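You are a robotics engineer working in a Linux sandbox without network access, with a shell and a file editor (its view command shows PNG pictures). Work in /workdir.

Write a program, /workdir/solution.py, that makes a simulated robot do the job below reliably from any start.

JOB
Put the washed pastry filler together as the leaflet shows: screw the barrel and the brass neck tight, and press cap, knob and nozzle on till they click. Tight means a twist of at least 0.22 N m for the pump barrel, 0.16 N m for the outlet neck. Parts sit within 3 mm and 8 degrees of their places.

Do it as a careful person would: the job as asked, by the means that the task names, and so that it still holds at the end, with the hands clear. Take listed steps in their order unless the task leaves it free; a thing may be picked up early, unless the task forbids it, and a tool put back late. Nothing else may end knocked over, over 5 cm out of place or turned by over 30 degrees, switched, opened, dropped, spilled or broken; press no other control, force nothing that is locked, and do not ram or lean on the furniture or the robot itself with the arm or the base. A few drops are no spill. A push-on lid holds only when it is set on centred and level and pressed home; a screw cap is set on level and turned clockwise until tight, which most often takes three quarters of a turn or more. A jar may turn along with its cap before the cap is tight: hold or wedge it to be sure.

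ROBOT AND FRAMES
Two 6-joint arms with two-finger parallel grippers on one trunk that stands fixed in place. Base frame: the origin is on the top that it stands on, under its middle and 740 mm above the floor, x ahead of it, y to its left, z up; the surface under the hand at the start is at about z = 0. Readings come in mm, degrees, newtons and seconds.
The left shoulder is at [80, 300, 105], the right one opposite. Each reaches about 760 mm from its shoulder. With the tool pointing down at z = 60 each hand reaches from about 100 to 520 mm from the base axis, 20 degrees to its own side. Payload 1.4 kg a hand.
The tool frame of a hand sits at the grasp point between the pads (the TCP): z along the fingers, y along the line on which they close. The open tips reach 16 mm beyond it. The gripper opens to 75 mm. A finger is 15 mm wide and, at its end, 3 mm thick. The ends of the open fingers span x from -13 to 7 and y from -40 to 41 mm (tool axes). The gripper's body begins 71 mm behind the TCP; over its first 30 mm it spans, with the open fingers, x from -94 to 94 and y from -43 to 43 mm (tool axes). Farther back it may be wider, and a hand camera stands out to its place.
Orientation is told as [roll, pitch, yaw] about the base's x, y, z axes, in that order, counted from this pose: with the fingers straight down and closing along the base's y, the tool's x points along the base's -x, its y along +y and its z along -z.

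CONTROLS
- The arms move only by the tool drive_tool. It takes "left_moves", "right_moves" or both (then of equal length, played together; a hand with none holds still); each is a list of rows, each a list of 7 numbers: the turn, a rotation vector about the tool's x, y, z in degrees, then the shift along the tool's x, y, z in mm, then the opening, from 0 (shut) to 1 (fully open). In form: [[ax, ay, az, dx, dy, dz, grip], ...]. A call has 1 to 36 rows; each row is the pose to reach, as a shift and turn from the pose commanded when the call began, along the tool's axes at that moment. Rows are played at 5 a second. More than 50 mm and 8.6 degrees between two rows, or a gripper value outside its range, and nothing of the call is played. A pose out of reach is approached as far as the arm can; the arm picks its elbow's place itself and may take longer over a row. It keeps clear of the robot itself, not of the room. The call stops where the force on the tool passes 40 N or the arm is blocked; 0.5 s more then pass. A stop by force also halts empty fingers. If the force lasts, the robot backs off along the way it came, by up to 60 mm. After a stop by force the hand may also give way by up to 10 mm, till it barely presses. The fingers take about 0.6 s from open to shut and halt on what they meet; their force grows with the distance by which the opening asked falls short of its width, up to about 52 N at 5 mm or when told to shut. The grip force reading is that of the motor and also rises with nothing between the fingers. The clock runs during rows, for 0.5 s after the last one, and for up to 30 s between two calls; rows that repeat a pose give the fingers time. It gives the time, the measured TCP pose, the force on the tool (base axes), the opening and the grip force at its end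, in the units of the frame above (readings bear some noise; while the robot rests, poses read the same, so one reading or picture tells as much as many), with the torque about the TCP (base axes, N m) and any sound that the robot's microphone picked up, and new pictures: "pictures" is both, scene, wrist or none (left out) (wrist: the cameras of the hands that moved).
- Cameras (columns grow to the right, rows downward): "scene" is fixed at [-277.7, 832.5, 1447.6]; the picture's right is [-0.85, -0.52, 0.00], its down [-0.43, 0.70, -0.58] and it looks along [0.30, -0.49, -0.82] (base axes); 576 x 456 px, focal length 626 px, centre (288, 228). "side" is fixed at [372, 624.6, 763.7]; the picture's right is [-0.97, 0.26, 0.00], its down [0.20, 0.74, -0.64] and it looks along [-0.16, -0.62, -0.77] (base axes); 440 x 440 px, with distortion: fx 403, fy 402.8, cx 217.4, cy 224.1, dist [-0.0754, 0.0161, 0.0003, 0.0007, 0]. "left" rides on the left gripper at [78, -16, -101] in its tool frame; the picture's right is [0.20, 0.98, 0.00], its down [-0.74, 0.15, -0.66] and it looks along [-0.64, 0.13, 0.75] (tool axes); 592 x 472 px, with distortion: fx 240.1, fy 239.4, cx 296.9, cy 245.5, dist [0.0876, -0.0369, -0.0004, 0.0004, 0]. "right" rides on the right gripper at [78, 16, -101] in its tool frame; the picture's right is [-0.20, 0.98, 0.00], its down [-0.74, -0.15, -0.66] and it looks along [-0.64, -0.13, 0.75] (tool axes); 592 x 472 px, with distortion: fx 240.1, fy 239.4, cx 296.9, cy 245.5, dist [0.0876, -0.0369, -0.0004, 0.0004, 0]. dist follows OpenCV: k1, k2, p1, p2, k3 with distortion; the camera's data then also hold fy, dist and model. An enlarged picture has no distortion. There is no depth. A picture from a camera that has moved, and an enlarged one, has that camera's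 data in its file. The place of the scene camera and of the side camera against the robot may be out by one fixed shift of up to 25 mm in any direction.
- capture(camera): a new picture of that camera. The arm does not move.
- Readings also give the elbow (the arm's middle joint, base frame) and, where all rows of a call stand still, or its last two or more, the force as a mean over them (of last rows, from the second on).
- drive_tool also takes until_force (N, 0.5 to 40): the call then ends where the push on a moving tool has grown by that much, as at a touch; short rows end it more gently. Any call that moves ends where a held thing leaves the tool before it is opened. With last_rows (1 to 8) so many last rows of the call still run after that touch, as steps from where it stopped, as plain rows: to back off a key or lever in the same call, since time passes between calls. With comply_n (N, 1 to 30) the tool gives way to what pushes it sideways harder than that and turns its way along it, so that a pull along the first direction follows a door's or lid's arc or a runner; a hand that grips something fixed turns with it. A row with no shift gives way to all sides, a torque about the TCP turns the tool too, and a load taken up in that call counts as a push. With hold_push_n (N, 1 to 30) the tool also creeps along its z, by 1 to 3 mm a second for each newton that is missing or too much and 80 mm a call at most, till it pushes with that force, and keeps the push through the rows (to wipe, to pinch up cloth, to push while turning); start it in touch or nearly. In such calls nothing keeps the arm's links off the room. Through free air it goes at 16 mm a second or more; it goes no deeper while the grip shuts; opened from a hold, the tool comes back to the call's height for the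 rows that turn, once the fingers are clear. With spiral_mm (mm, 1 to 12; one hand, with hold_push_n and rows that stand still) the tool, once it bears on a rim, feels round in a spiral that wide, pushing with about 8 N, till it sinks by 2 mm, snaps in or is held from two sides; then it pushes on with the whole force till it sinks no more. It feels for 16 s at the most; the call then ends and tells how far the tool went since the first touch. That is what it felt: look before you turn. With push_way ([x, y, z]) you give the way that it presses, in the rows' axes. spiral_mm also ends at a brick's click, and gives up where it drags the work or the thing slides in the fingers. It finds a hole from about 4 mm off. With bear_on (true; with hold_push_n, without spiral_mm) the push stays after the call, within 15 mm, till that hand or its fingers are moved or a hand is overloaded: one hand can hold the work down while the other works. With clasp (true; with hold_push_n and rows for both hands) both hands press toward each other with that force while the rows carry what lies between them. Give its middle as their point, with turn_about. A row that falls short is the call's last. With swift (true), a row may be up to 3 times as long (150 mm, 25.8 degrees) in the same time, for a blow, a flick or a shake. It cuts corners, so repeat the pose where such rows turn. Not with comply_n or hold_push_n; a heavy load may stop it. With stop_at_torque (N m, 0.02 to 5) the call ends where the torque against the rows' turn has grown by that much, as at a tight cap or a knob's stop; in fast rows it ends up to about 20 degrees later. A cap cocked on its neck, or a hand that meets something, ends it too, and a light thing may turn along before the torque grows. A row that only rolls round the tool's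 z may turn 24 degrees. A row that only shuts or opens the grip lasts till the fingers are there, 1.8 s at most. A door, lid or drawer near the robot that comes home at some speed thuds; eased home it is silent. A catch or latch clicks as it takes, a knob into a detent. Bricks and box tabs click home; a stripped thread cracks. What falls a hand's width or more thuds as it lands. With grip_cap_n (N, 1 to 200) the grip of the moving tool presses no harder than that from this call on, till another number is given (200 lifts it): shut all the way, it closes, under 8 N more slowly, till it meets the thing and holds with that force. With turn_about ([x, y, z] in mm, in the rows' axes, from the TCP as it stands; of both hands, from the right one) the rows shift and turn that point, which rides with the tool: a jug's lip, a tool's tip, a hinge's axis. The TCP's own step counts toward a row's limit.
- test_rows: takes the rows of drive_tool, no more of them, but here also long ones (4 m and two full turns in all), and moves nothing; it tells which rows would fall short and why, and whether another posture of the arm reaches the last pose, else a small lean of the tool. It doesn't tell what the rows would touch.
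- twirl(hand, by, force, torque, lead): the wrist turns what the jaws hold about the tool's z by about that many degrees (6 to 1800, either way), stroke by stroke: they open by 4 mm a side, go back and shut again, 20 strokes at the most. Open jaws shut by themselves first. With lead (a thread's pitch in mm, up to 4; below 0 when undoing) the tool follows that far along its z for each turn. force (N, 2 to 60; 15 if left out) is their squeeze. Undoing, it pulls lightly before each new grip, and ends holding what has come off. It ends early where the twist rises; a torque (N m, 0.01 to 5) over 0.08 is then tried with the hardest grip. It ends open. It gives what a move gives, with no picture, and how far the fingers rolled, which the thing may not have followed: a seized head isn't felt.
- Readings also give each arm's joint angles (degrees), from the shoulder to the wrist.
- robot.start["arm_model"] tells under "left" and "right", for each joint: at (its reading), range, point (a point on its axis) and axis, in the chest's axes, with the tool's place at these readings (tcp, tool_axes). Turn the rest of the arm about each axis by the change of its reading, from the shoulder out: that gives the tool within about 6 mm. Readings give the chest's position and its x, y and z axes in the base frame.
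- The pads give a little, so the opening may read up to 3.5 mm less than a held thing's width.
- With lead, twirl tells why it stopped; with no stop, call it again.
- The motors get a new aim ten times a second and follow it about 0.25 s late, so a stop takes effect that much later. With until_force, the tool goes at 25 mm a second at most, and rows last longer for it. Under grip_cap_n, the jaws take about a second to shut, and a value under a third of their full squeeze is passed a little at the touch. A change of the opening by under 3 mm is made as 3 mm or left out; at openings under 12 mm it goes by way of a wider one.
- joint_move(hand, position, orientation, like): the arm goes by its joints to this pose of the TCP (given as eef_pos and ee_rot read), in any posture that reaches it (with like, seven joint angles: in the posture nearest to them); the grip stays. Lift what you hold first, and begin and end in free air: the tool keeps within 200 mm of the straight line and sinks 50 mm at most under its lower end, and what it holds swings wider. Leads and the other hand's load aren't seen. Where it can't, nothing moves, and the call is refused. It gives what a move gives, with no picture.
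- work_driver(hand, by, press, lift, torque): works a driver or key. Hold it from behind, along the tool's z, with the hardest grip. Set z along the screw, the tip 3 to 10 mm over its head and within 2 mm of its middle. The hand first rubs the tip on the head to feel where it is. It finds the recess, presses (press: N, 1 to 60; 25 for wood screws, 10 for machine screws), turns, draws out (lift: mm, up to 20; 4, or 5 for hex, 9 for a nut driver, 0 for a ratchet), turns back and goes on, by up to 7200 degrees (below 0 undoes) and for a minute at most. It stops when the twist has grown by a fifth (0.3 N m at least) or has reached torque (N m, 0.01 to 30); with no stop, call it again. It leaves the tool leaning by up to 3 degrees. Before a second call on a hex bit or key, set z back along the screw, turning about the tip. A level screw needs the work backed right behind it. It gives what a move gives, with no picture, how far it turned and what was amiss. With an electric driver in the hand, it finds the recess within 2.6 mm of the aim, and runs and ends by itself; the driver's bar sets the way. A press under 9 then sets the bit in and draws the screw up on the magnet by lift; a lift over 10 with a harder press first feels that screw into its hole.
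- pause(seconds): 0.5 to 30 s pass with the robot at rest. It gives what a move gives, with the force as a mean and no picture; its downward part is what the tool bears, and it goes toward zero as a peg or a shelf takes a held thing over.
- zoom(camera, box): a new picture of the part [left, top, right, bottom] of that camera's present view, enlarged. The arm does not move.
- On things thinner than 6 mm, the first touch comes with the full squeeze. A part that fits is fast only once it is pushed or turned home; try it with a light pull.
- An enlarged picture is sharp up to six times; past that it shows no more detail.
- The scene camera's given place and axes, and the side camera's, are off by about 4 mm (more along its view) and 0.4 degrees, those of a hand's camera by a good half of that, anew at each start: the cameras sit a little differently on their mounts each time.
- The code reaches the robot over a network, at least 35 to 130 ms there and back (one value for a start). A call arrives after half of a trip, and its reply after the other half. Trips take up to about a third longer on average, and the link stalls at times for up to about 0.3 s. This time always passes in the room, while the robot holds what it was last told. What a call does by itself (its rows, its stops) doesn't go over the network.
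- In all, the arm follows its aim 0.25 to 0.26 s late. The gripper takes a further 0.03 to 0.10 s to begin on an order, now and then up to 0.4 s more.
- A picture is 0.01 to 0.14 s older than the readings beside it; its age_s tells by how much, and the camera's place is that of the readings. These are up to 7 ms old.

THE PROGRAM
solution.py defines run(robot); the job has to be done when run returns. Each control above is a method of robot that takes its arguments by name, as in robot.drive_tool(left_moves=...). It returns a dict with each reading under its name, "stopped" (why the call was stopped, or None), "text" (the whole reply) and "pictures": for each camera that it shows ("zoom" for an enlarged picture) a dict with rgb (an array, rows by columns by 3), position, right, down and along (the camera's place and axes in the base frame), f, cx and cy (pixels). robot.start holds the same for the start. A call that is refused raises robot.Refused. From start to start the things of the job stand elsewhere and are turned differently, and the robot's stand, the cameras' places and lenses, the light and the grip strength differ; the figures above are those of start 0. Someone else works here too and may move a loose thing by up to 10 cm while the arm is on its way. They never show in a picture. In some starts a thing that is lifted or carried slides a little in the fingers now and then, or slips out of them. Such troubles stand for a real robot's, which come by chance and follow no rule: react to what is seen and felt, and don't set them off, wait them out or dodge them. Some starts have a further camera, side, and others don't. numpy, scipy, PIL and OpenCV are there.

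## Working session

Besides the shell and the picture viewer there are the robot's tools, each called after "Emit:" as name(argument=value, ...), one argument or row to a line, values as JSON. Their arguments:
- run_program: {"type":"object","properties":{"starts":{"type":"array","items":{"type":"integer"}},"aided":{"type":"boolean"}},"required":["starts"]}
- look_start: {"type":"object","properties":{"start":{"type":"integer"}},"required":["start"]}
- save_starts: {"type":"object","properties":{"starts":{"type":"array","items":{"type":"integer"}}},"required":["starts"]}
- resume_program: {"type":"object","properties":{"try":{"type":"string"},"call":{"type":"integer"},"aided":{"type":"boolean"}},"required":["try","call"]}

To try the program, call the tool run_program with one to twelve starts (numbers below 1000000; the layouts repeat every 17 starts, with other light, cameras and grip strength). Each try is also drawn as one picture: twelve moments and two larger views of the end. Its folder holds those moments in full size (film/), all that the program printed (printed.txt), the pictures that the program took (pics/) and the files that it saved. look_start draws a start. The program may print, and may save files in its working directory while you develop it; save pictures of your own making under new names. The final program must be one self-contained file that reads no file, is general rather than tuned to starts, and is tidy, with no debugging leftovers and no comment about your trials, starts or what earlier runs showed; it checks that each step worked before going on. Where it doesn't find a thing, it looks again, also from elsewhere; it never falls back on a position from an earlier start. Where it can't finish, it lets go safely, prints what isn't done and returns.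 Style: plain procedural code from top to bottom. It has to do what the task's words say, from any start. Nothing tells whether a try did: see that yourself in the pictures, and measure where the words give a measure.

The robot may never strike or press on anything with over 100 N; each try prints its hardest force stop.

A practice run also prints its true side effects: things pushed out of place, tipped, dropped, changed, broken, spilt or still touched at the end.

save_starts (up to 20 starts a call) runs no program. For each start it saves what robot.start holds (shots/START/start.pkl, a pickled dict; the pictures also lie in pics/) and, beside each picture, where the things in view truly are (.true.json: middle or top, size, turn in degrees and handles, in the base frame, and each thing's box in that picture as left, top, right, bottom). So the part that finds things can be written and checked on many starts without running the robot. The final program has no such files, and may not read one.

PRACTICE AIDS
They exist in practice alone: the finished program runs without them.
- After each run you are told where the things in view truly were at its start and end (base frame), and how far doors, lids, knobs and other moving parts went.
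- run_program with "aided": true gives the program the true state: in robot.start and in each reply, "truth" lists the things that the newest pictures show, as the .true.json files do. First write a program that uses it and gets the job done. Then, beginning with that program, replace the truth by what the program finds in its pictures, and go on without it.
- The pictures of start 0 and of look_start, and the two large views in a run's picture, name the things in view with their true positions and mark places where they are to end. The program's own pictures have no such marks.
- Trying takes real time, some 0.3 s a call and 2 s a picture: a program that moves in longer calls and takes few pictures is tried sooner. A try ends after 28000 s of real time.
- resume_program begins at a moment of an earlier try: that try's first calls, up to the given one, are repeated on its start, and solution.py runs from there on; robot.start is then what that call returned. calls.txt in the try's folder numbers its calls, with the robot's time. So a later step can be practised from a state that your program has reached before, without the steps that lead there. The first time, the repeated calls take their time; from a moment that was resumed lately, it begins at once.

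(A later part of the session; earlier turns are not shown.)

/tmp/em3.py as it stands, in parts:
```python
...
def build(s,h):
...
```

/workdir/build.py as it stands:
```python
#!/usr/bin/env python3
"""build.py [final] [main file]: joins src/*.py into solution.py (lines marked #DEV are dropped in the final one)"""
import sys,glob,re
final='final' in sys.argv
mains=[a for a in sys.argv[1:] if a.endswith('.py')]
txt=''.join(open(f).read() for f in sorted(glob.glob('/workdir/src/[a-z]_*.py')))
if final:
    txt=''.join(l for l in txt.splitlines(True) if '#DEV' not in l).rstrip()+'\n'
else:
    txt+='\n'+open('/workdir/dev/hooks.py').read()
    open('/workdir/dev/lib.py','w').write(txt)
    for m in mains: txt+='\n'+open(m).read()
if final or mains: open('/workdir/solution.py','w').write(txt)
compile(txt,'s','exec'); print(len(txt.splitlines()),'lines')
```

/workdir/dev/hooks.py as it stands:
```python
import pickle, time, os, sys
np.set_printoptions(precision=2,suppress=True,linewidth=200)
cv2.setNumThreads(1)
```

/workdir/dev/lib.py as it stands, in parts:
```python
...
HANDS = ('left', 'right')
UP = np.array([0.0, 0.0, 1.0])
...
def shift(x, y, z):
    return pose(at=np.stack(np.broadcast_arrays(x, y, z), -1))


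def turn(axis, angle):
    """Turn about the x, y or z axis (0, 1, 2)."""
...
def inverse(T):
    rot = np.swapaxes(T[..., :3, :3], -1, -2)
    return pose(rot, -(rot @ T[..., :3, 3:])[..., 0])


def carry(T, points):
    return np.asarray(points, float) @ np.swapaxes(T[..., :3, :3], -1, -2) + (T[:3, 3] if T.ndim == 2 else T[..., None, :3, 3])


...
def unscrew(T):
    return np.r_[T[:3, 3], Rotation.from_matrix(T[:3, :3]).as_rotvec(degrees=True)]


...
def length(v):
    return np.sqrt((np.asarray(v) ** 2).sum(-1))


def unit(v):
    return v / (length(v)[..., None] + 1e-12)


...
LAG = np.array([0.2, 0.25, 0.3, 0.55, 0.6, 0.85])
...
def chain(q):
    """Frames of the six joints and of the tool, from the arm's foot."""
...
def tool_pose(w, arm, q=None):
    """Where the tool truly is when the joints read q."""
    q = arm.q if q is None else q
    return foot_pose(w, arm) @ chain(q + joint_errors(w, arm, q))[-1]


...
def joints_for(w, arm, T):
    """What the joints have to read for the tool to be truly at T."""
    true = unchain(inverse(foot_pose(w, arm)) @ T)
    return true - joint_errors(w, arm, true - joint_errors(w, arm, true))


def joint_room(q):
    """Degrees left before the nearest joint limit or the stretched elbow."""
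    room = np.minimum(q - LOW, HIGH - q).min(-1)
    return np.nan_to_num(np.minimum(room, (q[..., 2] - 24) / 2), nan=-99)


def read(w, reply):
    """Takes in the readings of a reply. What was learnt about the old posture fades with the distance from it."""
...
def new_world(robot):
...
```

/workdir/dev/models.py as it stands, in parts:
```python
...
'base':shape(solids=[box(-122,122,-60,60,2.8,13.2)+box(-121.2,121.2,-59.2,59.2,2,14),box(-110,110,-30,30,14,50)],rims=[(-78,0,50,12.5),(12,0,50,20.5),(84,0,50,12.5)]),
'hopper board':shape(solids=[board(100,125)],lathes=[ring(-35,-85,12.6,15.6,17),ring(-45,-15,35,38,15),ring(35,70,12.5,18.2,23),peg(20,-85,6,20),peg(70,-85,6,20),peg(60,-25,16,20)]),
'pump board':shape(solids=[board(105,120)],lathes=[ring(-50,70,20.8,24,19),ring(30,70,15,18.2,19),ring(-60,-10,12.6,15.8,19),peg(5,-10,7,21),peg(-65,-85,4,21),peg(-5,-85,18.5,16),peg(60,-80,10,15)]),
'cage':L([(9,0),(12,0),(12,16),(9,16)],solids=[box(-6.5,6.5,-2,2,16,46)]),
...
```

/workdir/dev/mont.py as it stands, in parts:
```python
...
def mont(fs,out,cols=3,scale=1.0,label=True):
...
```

```bash
cd /workdir
cat > src/b_shapes.py <<'E'
# ---------------------------------------------------------------- shapes

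def shape(lathes=(), solids=(), rims=()):
    """lathes: (closed outline of radius and height, (x, y)); solids: corners of convex bodies; rims: (x, y, z, radius)."""
    out = Bag(lathes=[], solids=[], rims=rims)
    cloud = []
    for outline, at in lathes:
        p = np.array(outline, float)
        d = np.roll(p, -1, 0) - p
        low = np.array([0, p[:, 1].min() - 30])
        grid = np.stack(np.mgrid[:2 * p[:, 0].max() + 61, :2 * np.ptp(p[:, 1]) + 121], -1) / 2 + low
        along = np.clip(((grid[:, :, None] - p) * d).sum(-1) / (d * d).sum(-1), 0, 1)
        field = length(grid[:, :, None] - p - along[..., None] * d).min(-1)
        inside = cv2.fillPoly(np.zeros(field.shape, np.uint8), [np.int32(np.round(2 * (p - low)))[:, ::-1].copy()], 1)
        out.lathes.append(Bag(p=p, d=d, n=unit(d[:, ::-1] * [1, -1]), at=np.array([*at, 0.0]), low=low, field=np.where(inside, -field, field)))
        cloud += [(at[0] + r * np.cos(a), at[1] + r * np.sin(a), z) for r, z in p for a in np.arange(12) * np.pi / 6]
    for corners in solids:
        corners = np.array(corners, float)
        hull = ConvexHull(corners)
        normals = hull.equations[:, :3]
        edges = [[*corners[np.intersect1d(face, hull.simplices[j])], normals[i], normals[j]]
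                 for i, face in enumerate(hull.simplices) for j in hull.neighbors[i] if j > i and normals[i] @ normals[j] < 0.9995]
        out.solids.append(Bag(planes=np.unique(hull.equations.round(5), axis=0), edges=np.array(edges)))
        cloud += list(corners)
    out.cloud = np.array(cloud)
    out.low, out.high = out.cloud.min(0), out.cloud.max(0)
    out.middle = (out.low + out.high) / 2
    out.size = length(out.cloud - out.middle).max()
    return out


def turned(outline, **more):
    return shape([(outline, (0, 0))], **more)


def block(x, y, low, high, corner=0.0):
    arc = np.radians([0, 30, 60, 90] if corner else [0])
    return [(i * (x - corner + corner * np.cos(a)), j * (y - corner + corner * np.sin(a)), z)
            for i in (-1, 1) for j in (-1, 1) for a in arc for z in (low, high)]


def holder(x, y, inner, outer, top):
    return [(inner, 12), (outer, 12), (outer, top), (inner, top)], (x, y)


IN, PUMP, OUT = -78, 12, 84
SHAPES = {
    'base': shape(solids=[block(121.7, 59.7, 2.3, 13.7), block(110, 30, 14, 50)],
                  rims=[(IN, 0, 50, 12.5), (PUMP, 0, 50, 20.5), (OUT, 0, 50, 12.5)]),
    'hopper board': shape([holder(-35, -85, 12.6, 15.6, 17), holder(-45, -15, 35, 38, 15), holder(35, 70, 12.5, 18.2, 23),
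                           holder(20, -85, 0, 6, 20), holder(70, -85, 0, 6, 20), holder(60, -25, 0, 16, 20)], [block(99.6, 124.6, 2.4, 11.7, 12)]),
    'pump board': shape([holder(-50, 70, 20.8, 24, 19), holder(30, 70, 15, 18.2, 19), holder(-60, -10, 12.6, 15.8, 19), holder(5, -10, 0, 7, 21),
                         holder(-65, -85, 0, 4, 21), holder(-5, -85, 0, 18.5, 16), holder(60, -80, 0, 10, 15)], [block(104.6, 119.6, 2.4, 11.7, 12)]),
    'leaflet': shape(solids=[[(x, y, z) for x in (-225, 225) for y, z in ((-100, 0), (100, 0), (100, 270), (60, 270))]]),
    'ball': turned([(8 * np.sin(a), 8 - 8 * np.cos(a)) for a in np.linspace(0, np.pi, 13)]),
    'cage': turned([(9, 0), (12, 0), (12, 16), (9, 16)], solids=[block(6.5, 2, 16, 46)]),
    'gasket': turned([(11.4, 0), (19.5, 0), (19.5, 5), (11.4, 5)]),
    'barrel': turned([(15, 0), (19, 0), (20, 1), (20, 74), (19, 75), (15, 75)]),
    'neck': turned([(4.7, 0), (11.8, 0), (11.8, 11), (16, 11), (16, 33), (7.7, 33), (7.7, 44), (6.6, 45), (4.7, 45)]),
    'piston': turned([(0, 0), (14.5, 0), (14.5, 14), (5, 14), (5, 113.5), (3.5, 115), (0, 115)]),
    'cap': turned([(20.3, 0), (24.5, 0), (24.5, 16), (5.6, 16), (5.6, 10), (20.3, 10)]),
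    'knob': turned([(5.2, 0), (11, 0), (16, 6), (16, 20), (11, 25), (0, 25), (0, 14), (5.2, 14)]),
    'nozzle': turned([(8, 0), (11.5, 0), (11, 20), (3.5, 55), (2, 55), (4, 13), (8, 13)]),
    'collar': turned([(12, 0), (27, 0), (27, 13), (24, 13), (24, 4), (12, 4)]),
    'hopper': turned([(9, 0), (11.8, 0), (11.8, 10), (19, 10), (19, 18), (38, 44), (38, 88), (34.7, 88), (34.7, 44), (9, 18)]),
    'cover': turned([(0, 0), (33.5, 0), (33.5, 6), (40, 6), (40, 10), (9, 10), (9, 29.5), (0, 29.5)]),
}


def distance_to(body, points):
    """Distance of points from a shape, in its frame: below 0 inside, 30 at the most."""
    out = np.full(len(points), 30.0)
    for lathe in body.lathes:
        i = (2 * np.hypot(points[:, 0] - lathe.at[0], points[:, 1] - lathe.at[1]) + 0.5).astype(int)
        j = (2 * (points[:, 2] - lathe.low[1]) + 0.5).astype(int)
        out = np.minimum(out, lathe.field[np.minimum(i, len(lathe.field) - 1), np.clip(j, 0, lathe.field.shape[1] - 1)])
    for solid in body.solids:
        out = np.minimum(out, (points @ solid.planes[:, :3].T + solid.planes[:, 3]).max(1))
    return out


def hidden_by(body, points, eye):
    """Which points the shape hides from the eye, all in its frame."""
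    far = length(eye - points)[:, None]
    rays = (eye - points) / far
    hit = np.zeros(len(points), bool)
    with np.errstate(all='ignore'):
        for lathe in body.lathes:
            near = length(np.cross(lathe.at + UP * lathe.p[:, 1].mean() - points, rays)) < length(lathe.p - [0, lathe.p[:, 1].mean()]).max()
            start, way = points[near] - lathe.at, rays[near]
            r0, z0, dr = lathe.p[:, 0], lathe.p[:, 1], lathe.d[:, 0]
            dz = np.where(np.abs(lathe.d[:, 1]) < 1e-3, 1e-3, lathe.d[:, 1])
            A, B, C = [(u[:, :2] * v[:, :2]).sum(1)[:, None] for u, v in ((way, way), (start, way), (start, start))]
            a, b = dz * r0 + dr * (start[:, 2:] - z0), dr * way[:, 2:]
            qa, qb, qc = dz * dz * A - b * b, dz * dz * B - a * b, dz * dz * C - a * a
            root = np.sqrt(qb * qb - qa * qc)
            for t in ((root - qb) / qa, (-root - qb) / qa):
                r, z = np.sqrt(A * t * t + 2 * B * t + C) - r0, start[:, 2:] + t * way[:, 2:] - z0
                s = (r * dr + z * dz) / (dr * dr + dz * dz)
                hit[near] |= ((t > 0.05) & (t < far[near]) & (s >= 0) & (s <= 1) & (np.abs(r - s * dr) + np.abs(z - s * dz) < 0.05)).any(1)
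        for solid in body.solids:
            slope = rays @ solid.planes[:, :3].T
            t = -(points @ solid.planes[:, :3].T + solid.planes[:, 3]) / slope
            hit |= np.maximum(np.where(slope < 0, t, 0).max(1), 0.05) < np.minimum(np.where(slope >= 0, t, np.inf).min(1), far[:, 0])
    return hit


def edges_of(body, eye, step):
    """Points on the edges that the eye sees, their tangents and outward directions, and which lie on a contour."""
    out = []

    def ring(centre, radius):
        a = np.linspace(0, 2 * np.pi, max(16, int(2 * np.pi * radius / step)), endpoint=False)
        outward = np.c_[np.cos(a), np.sin(a), 0 * a]
        return centre + radius * outward, outward[:, [1, 0, 2]] * [-1, 1, 1], outward

    def line(a, b, outward, contour):
        n = max(1, round(length(b - a) / step))
        ones = np.ones((n, 1))
        out.append((a + (np.arange(n)[:, None] + 0.5) / n * (b - a), ones * unit(b - a), ones * outward, np.full(n, contour)))

    for lathe in body.lathes:
        e = eye - lathe.at
        for i, (r, z) in enumerate(lathe.p):
            before, after = lathe.n[i - 1], lathe.n[i]
            if r > 0.1:
                points, tangents, outward = ring(lathe.at + z * UP, r)
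                n0, n1 = before[0] * outward + before[1] * UP, after[0] * outward + after[1] * UP
                f0, f1 = ((eye - points) * n0).sum(1) > 0, ((eye - points) * n1).sum(1) > 0
                ok = (f0 != f1) | (f0 & (before @ after < 0.85))
                out.append((points[ok], tangents[ok], (n0 + n1)[ok], (f0 != f1)[ok]))
            if after[0] > 0.05:
                c = (after[0] * r - after[1] * (e[2] - z)) / (after[0] * np.hypot(e[0], e[1]) + 1e-9)
                for sign in (-1, 1) if abs(c) < 1 else ():
                    a = np.arctan2(e[1], e[0]) + sign * np.arccos(c)
                    outward = np.array([np.cos(a), np.sin(a), 0])
                    start = lathe.at + r * outward + z * UP
                    line(start, start + lathe.d[i, 0] * outward + lathe.d[i, 1] * UP, after[0] * outward + after[1] * UP, True)
    for solid in body.solids:
        for a, b, n0, n1 in solid.edges:
            f0, f1 = (eye - a) @ n0 > 0, (eye - a) @ n1 > 0
            if f0 != f1 or (f0 and n0 @ n1 < 0.8):
                line(a, b, n0 + n1, f0 != f1)
    for x, y, z, r in body.rims:
        points, tangents, outward = ring(np.array([x, y, z]), r)
        out.append((points, tangents, UP - outward, np.ones(len(points), bool)))
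    points, tangents, outward, contour = [np.concatenate(column) for column in zip(*out)]
    outward = unit(outward)
    ok = ~hidden_by(body, points + 0.2 * outward, eye)
    return points[ok], tangents[ok], outward[ok], contour[ok]


E
cat > src/f_move.py <<'E'
# ---------------------------------------------------------------- moving

def waypoints(start, goals, step=40, swing=7):
    """The joint angles of the rows that lead through the goals."""
    out = []
    for goal in goals:
        n = 1
        while True:
            qs = start + (goal - start) * np.linspace(0, 1, n + 1)[:, None]
            T = chain(qs)[-1]
            moves = inverse(T[:-1]) @ T[1:]
            angles = np.degrees(np.arccos(np.clip((np.trace(moves, axis1=1, axis2=2) - 2) / 2, -1, 1)))
            excess = max(length(moves[:, :3, 3]).max() / step, angles.max() / swing)
            if excess <= 1:
                break
            n = int(n * excess) + 1
        out += list(qs[1:])
        start = goal
    return out


def drive(w, arm, goals, grip=None, rest=1, step=40, **options):
    """Leads the joints through the goals, a little ahead of them to make up for friction. Returns the last reply."""
    arm.grip = arm.grip if grip is None else float(np.clip(grip / 75, 0, 1))
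    path = waypoints(arm.q, goals, step, 6.5)
    path += (path[-1:] or [arm.q]) * rest
    while True:
        part, path = path[:36], path[36:]
        origin, before, rows = inverse(chain(arm.q + LAG * arm.way)[-1]), arm.q, []
        for q in part:
            arm.way, before = np.clip(arm.way + 2 * (q - before) / LAG, -1, 1), q
            rows.append([*np.roll(unscrew(origin @ chain(q + LAG * arm.way)[-1]), 3).tolist(), arm.grip])
        reply = read(w, w.robot.drive_tool(**{arm.name + '_moves': rows}, **options))
        if reply['stopped'] or not path:
            return reply


E
cat > exp/e3.py <<'E'
def pixels(lens, d):
    x,y=d[...,0]/d[...,2],d[...,1]/d[...,2]
    k1,k2,p1,p2,k3=lens['dist']; r2=x*x+y*y; s=1+r2*(k1+r2*(k2+r2*k3))
    return np.stack([lens['cx']+lens['f']*x*s,lens['cy']+lens['fy']*y*s],-1)
def view(w,arm,target,dist,floor):
    a,b,c,d=np.meshgrid(np.arange(0,360,15),[0,12,24,36,48],np.arange(0,360,15),[dist,dist*1.15]); a,b,c,d=[v.ravel() for v in (a,b,c,d)]
    C=shift(*target)@turn(2,a)@turn(1,b)@shift(0,0,d)@turn(0,180)@turn(2,c)@turn(0,-26)
    T=C@inverse(arm.mount); q=joints_for(w,arm,T)
    P=carry(T,[[0,40,16],[0,-40,16],[-94,60,-50],[-94,-60,-50],[94,0,-90]])
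    ok=(joint_room(q)>3)&(P[...,2].min(1)>floor)&(P[...,0].max(1)<470)&(P[...,1]*np.sign(arm.foot[1,3])>-60).all(1)&(np.hypot(P[...,0],P[...,1]).min(1)>150)
    cost=np.where(ok,b+(d-dist)*.2+.1*length(q-arm.q)+.3*np.abs(q[:,4]),1e9)
    return q[cost.argmin()] if ok.any() else None
def run(robot):
    w=new_world(robot); out=[]; tr={t['name']:t for t in robot.start['truth']}
    def snap(arm,tag,box=None):
        r=robot.capture(camera=arm.name) if box is None else robot.zoom(camera=arm.name,box=box)
        p=list(r['pictures'].values())[0]; p['rgb']=cv2.imencode('.png',p['rgb'])[1]
        out.append(dict(arm=arm.name,tag=tag,q=arm.q.copy(),way=arm.way.copy(),gap=arm.gap,pic=p,truth=r.get('truth')))
    b=tr['pastry filler base']; B=shift(*b['centre'][:2],0)@turn(2,b['yaw'])
    park={h:np.array([s*55,-25,95,70,0,0.]) for h,s in (('left',1),('right',-1))}
    for h,arm in w.arms.items():
        drive(w,arm,[joints_for(w,arm,shift(0,0,50)@tool_pose(w,arm)),np.array([0,-25,95,70,0,0.])])
        for sw in (-25,25):
            drive(w,arm,[np.array([sw*(1 if h=='left' else -1),-25,90,85,0,0.])]); snap(arm,'first')
        drive(w,arm,[park[h]])
    for h,arm in w.arms.items():
        s=-1 if h=='left' else 1
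        for x,y in ((270,0),(350,-110),(350,90),(150,90),(150,-110),(0,0),(-150,0)):
            t=carry(B,[s*x,y,15]); q=view(w,arm,t,330,180)
            if q is None: print('no view',h,x,y); continue
            r=drive(w,arm,[q]); snap(arm,('wide',x,y)); snap(arm,('zoom',x,y),[149,8,445,244])
            if r['stopped']: print(r['stopped'])
            if x==270:
                snap(arm,'finger',[198,140,395,297]); drive(w,arm,[],grip=24,rest=4); snap(arm,'finger',[198,140,395,297]); drive(w,arm,[],grip=75,rest=4)
        drive(w,arm,[park[h]])
    st={k:v for k,v in robot.start.items()}; st['pictures']={h:st['pictures'][h] for h in HANDS}
    pickle.dump((st,out),open('log.pkl','wb'))
E
python3 build.py exp/e3.py
```

```text
423 lines
```

Emit:
run_program(
  starts=[0,1,2,3,13],
  aided=true,
)

```text
start 0: the program ran to its end; ended at 55 s after 55 calls; force stops 0; side effects: none; picture: runs/011_start0/film.png
truly, at the start (base frame, mm): valve ball middle [255.0, 234.0, 27.0], turned -92.0 degrees; valve ball middle [257.0, 284.0, 27.0], turned -92.0 degrees; valve cage middle [185.0, 364.0, 23.0], turned -89.0 degrees; hopper middle [394.0, 216.0, 56.0], turned -1.0 degrees; hopper cover middle [406.0, 347.0, 27.0], turned -149.0 degrees; gasket middle [316.0, 242.0, 23.0], turned -92.0 degrees; piston middle [379.0, -319.0, 70.0], turned 170.0 degrees; drip collar middle [173.0, -266.0, 7.0], turned -135.0 degrees; pump barrel middle [479.0, -165.0, 20.0], turned 5.0 degrees; barrel cap middle [255.0, -250.0, 20.0], turned 90.0 degrees; plunger knob middle [358.0, -120.0, 17.0], turned 75.0 degrees; outlet neck middle [226.0, -130.0, 16.0], turned 156.0 degrees; nozzle middle [303.0, -182.0, 21.0], turned 136.0 degrees; hopper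 board middle [343.0, 301.0, 12.0], turned -92.0 degrees; pump board middle [340.0, -255.0, 11.0], turned -90.0 degrees; pastry filler base middle [345.0, 15.0, 25.0], turned -90.0 degrees
truly, at the end (base frame, mm): valve ball middle [255.0, 234.0, 27.0], turned -92.0 degrees; valve ball middle [257.0, 284.0, 27.0], turned -92.0 degrees; valve cage middle [185.0, 364.0, 23.0], turned -89.0 degrees; hopper middle [394.0, 216.0, 56.0], turned -1.0 degrees; hopper cover middle [406.0, 347.0, 27.0], turned -149.0 degrees; gasket middle [316.0, 242.0, 23.0], turned -92.0 degrees; piston middle [379.0, -319.0, 70.0], turned 170.0 degrees; drip collar middle [173.0, -266.0, 7.0], turned -135.0 degrees; pump barrel middle [479.0, -165.0, 20.0], turned 5.0 degrees; barrel cap middle [255.0, -250.0, 20.0], turned 90.0 degrees; plunger knob middle [358.0, -120.0, 17.0], turned 75.0 degrees; outlet neck middle [226.0, -130.0, 16.0], turned 156.0 degrees; nozzle middle [303.0, -182.0, 21.0], turned 136.0 degrees; hopper board middle [343.0, 301.0, 12.0], turned -92.0 degrees; pump board middle [340.0, -255.0, 11.0], turned -90.0 degrees
no view left 350 -110
no view left 150 -110
no view right 350 -110

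start 1: the program ran to its end; ended at 56 s after 55 calls; force stops 0; side effects: none; picture: runs/011_start1/film.png
truly, at the start (base frame, mm): valve ball middle [268.0, 396.0, 27.0], turned -83.0 degrees; valve ball middle [262.0, 446.0, 27.0], turned -83.0 degrees; valve cage middle [314.0, 524.0, 35.0], turned -98.0 degrees; hopper middle [417.0, 450.0, 56.0], turned -83.0 degrees; hopper cover middle [419.0, 563.0, 27.0], turned 132.0 degrees; gasket middle [326.0, 413.0, 23.0], turned -83.0 degrees; piston middle [387.0, -120.0, 70.0], turned -32.0 degrees; drip collar middle [224.0, -101.0, 19.0], turned -13.0 degrees; pump barrel middle [379.0, 74.0, 20.0], turned 90.0 degrees; barrel cap middle [187.0, -180.0, 8.0], turned 83.0 degrees; plunger knob middle [224.0, -25.0, 25.0], turned -18.0 degrees; outlet neck middle [326.0, 47.0, 27.0], turned -4.0 degrees; nozzle middle [375.0, -67.0, 21.0], turned -21.0 degrees; hopper board middle [344.0, 476.0, 12.0], turned -83.0 degrees; pump board middle [340.0, -55.0, 11.0], turned -90.0 degrees; pastry filler base middle [345.0, 215.0, 25.0], turned -90.0 degrees
truly, at the end (base frame, mm): valve ball middle [268.0, 396.0, 27.0], turned -83.0 degrees; valve ball middle [262.0, 446.0, 27.0], turned -83.0 degrees; valve cage middle [314.0, 524.0, 35.0], turned -98.0 degrees; hopper middle [417.0, 450.0, 56.0], turned -83.0 degrees; hopper cover middle [419.0, 563.0, 27.0], turned 132.0 degrees; gasket middle [326.0, 413.0, 23.0], turned -83.0 degrees; piston middle [387.0, -120.0, 70.0], turned -32.0 degrees; drip collar middle [224.0, -101.0, 19.0], turned -13.0 degrees; pump barrel middle [379.0, 74.0, 20.0], turned 90.0 degrees; barrel cap middle [187.0, -180.0, 8.0], turned 83.0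 degrees; plunger knob middle [224.0, -25.0, 25.0], turned -18.0 degrees; outlet neck middle [326.0, 47.0, 27.0], turned -4.0 degrees; nozzle middle [375.0, -67.0, 21.0], turned -21.0 degrees; hopper board middle [344.0, 476.0, 12.0], turned -83.0 degrees; pastry filler base middle [345.0, 215.0, 25.0], turned -90.0 degrees
no view left 150 -110
no view right 0 0
no view right -150 0

start 2: the program ran to its end; ended at 53 s after 52 calls; force stops 0; side effects: none; picture: runs/011_start2/film.png
truly, at the start (base frame, mm): valve ball middle [263.0, 108.0, 27.0], turned -91.0 degrees; valve ball middle [264.0, 158.0, 27.0], turned -91.0 degrees; valve cage middle [151.0, 272.0, 10.0], turned 98.0 degrees; hopper middle [444.0, 200.0, 56.0], turned 71.0 degrees; hopper cover middle [338.0, 222.0, 27.0], turned -91.0 degrees; gasket middle [323.0, 117.0, 23.0], turned -91.0 degrees; piston middle [401.0, -179.0, 19.0], turned 179.0 degrees; drip collar middle [132.0, -458.0, 7.0], turned 159.0 degrees; pump barrel middle [456.0, -307.0, 32.0], turned 148.0 degrees; barrel cap middle [187.0, -353.0, 8.0], turned -173.0 degrees; plunger knob middle [370.0, -315.0, 25.0], turned -156.0 degrees; outlet neck middle [236.0, -214.0, 15.0], turned 94.0 degrees; nozzle middle [446.0, -407.0, 21.0], turned -48.0 degrees; pump board middle [340.0, -355.0, 11.0], turned -90.0 degrees; hopper board middle [349.0, 177.0, 12.0], turned -91.0 degrees; pastry filler base middle [345.0, -85.0, 25.0], turned -90.0 degrees
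truly, at the end (base frame, mm): valve ball middle [263.0, 108.0, 27.0], turned -91.0 degrees; valve ball middle [264.0, 158.0, 27.0], turned -91.0 degrees; valve cage middle [151.0, 272.0, 10.0], turned 98.0 degrees; hopper middle [444.0, 200.0, 56.0], turned 71.0 degrees; hopper cover middle [338.0, 222.0, 27.0], turned -91.0 degrees; gasket middle [323.0, 117.0, 23.0], turned -91.0 degrees; piston middle [401.0, -179.0, 19.0], turned 179.0 degrees; drip collar middle [132.0, -458.0, 7.0], turned 159.0 degrees; pump barrel middle [456.0, -307.0, 32.0], turned 148.0 degrees; barrel cap middle [187.0, -353.0, 8.0], turned -173.0 degrees; plunger knob middle [370.0, -315.0, 25.0], turned -156.0 degrees; outlet neck middle [236.0, -214.0, 15.0], turned 94.0 degrees; nozzle middle [446.0, -407.0, 21.0], turned -48.0 degrees; pump board middle [340.0, -355.0, 11.0], turned -90.0 degrees; hopper board middle [349.0, 177.0, 12.0], turned -91.0 degrees
no view left 350 -110
no view left -150 0
no view right 350 -110
no view right 150 -110

start 3: the program ran to its end; ended at 57 s after 55 calls; force stops 0; side effects: none; picture: runs/011_start3/film.png
truly, at the start (base frame, mm): valve ball middle [265.0, 204.0, 27.0], turned -91.0 degrees; valve ball middle [266.0, 254.0, 27.0], turned -91.0 degrees; valve cage middle [313.0, 277.0, 35.0], turned 78.0 degrees; hopper middle [412.0, 204.0, 56.0], turned -117.0 degrees; hopper cover middle [411.0, 354.0, 27.0], turned 151.0 degrees; gasket middle [325.0, 213.0, 23.0], turned -91.0 degrees; piston middle [457.0, -182.0, 70.0], turned 178.0 degrees; drip collar middle [250.0, -373.0, 15.0], turned -76.0 degrees; pump barrel middle [387.0, -151.0, 32.0], turned 109.0 degrees; barrel cap middle [213.0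, -281.0, 17.0], turned 16.0 degrees; plunger knob middle [411.0, -329.0, 25.0], turned -33.0 degrees; outlet neck middle [213.0, -123.0, 16.0], turned -20.0 degrees; nozzle middle [440.0, -235.0, 23.0], turned -104.0 degrees; hopper board middle [351.0, 273.0, 12.0], turned -91.0 degrees; pump board middle [340.0, -255.0, 11.0], turned -90.0 degrees; pastry filler base middle [345.0, 15.0, 25.0], turned -90.0 degrees
truly, at the end (base frame, mm): valve ball middle [265.0, 204.0, 27.0], turned -91.0 degrees; valve ball middle [266.0, 254.0, 27.0], turned -91.0 degrees; valve cage middle [313.0, 277.0, 35.0], turned 78.0 degrees; hopper middle [412.0, 204.0, 56.0], turned -117.0 degrees; hopper cover middle [411.0, 354.0, 27.0], turned 151.0 degrees; gasket middle [325.0, 213.0, 23.0], turned -91.0 degrees; piston middle [457.0, -182.0, 70.0], turned 178.0 degrees; drip collar middle [250.0, -373.0, 15.0], turned -76.0 degrees; pump barrel middle [387.0, -151.0, 32.0], turned 109.0 degrees; barrel cap middle [213.0, -281.0, 17.0], turned 16.0 degrees; plunger knob middle [411.0, -329.0, 25.0], turned -33.0 degrees; outlet neck middle [213.0, -123.0, 16.0], turned -20.0 degrees; nozzle middle [440.0, -235.0, 23.0], turned -104.0 degrees; hopper board middle [351.0, 273.0, 12.0], turned -91.0 degrees; pump board middle [340.0, -255.0, 11.0], turned -90.0 degrees
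no view left 350 -110
no view left 150 -110
no view right 350 -110

start 13: the program ran to its end; ended at 57 s after 52 calls; force stops 0; side effects: none; picture: runs/011_start13/film.png
truly, at the start (base frame, mm): valve ball middle [173.0, -25.0, 27.0], turned -45.0 degrees; valve ball middle [138.0, 11.0, 27.0], turned -45.0 degrees; valve cage middle [39.0, 118.0, 23.0], turned 40.0 degrees; hopper middle [234.0, 169.0, 56.0], turned -85.0 degrees; hopper cover middle [144.0, 108.0, 27.0], turned -45.0 degrees; gasket middle [209.0, 25.0, 23.0], turned -45.0 degrees; piston middle [643.0, -326.0, 70.0], turned 25.0 degrees; drip collar middle [420.0, -465.0, 7.0], turned 115.0 degrees; pump barrel middle [572.0, -152.0, 32.0], turned -42.0 degrees; barrel cap middle [554.0, -395.0, 20.0], turned 138.0 degrees; plunger knob middle [458.0, -272.0, 25.0], turned -127.0 degrees; outlet neck middle [502.0, -172.0, 15.0], turned 115.0 degrees; nozzle middle [620.0, -240.0, 21.0], turned 72.0 degrees; pump board middle [562.0, -293.0, 11.0], turned -45.0 degrees; pastry filler base middle [375.0, -99.0, 25.0], turned -45.0 degrees; hopper board middle [184.0, 85.0, 12.0], turned -45.0 degrees
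truly, at the end (base frame, mm): valve ball middle [173.0, -25.0, 27.0], turned -45.0 degrees; valve ball middle [138.0, 11.0, 27.0], turned -45.0 degrees; valve cage middle [39.0, 118.0, 23.0], turned 40.0 degrees; hopper middle [234.0, 169.0, 56.0], turned -85.0 degrees; hopper cover middle [144.0, 108.0, 27.0], turned -45.0 degrees; gasket middle [209.0, 25.0, 23.0], turned -45.0 degrees; piston middle [643.0, -326.0, 70.0], turned 25.0 degrees; drip collar middle [420.0, -465.0, 7.0], turned 115.0 degrees; pump barrel middle [572.0, -152.0, 32.0], turned -42.0 degrees; barrel cap middle [554.0, -395.0, 20.0], turned 138.0 degrees; plunger knob middle [458.0, -272.0, 25.0], turned -127.0 degrees; outlet neck middle [502.0, -172.0, 15.0], turned 115.0 degrees; nozzle middle [620.0, -240.0, 21.0], turned 72.0 degrees
no view left 350 -110
no view left 350 90
no view left -150 0
no view right 350 90
```

```bash
cd /workdir; cat dev/mont.py; cat > /tmp/v.py <<'E'
import sys; sys.path.insert(0,'/workdir/dev')
from lib import *
from mont import mont
ims=[]
for s in (0,13):
    st,out=pickle.load(open(f'runs/011_start{s}/log.pkl','rb'))
    for o in out:
        if o['tag']=='first' or o['tag'][0]=='zoom' and s==0: ims.append(cv2.resize(cv2.imdecode(o['pic']['rgb'],1),None,fx=.55,fy=.55,interpolation=cv2.INTER_AREA))
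mont(ims,'/tmp/a.png',5)
st,out=pickle.load(open(f'runs/011_start0/log.pkl','rb'))
mont([(255*(cv2.imdecode(o['pic']['rgb'],1)/255)**.7).astype(np.uint8) for o in out if o['tag']=='finger'],'/tmp/b.png',2)
E
python3 /tmp/v.py
```

```text
import sys,glob
from PIL import Image, ImageDraw
def mont(fs,out,cols=3,scale=1.0,label=True):
    ims=[Image.open(f).convert('RGB') if isinstance(f,str) else (f if isinstance(f,Image.Image) else Image.fromarray(f)) for f in fs]
    w=int(max(i.width for i in ims)*scale); h=int(max(i.height for i in ims)*scale)
    rows=(len(ims)+cols-1)//cols
    W=Image.new('RGB',(w*cols,h*rows))
    for k,i in enumerate(ims):
        if scale!=1: i=i.resize((int(i.width*scale),int(i.height*scale)),Image.LANCZOS)
        if label and isinstance(fs[k],str): ImageDraw.Draw(i).text((2,2),fs[k].split('/')[-1],fill=(255,255,0))
        W.paste(i,((k%cols)*w,(k//cols)*h))
    W.save(out)
if __name__=='__main__':
    mont(sys.argv[4:],sys.argv[1],int(sys.argv[2]),float(sys.argv[3]))
```

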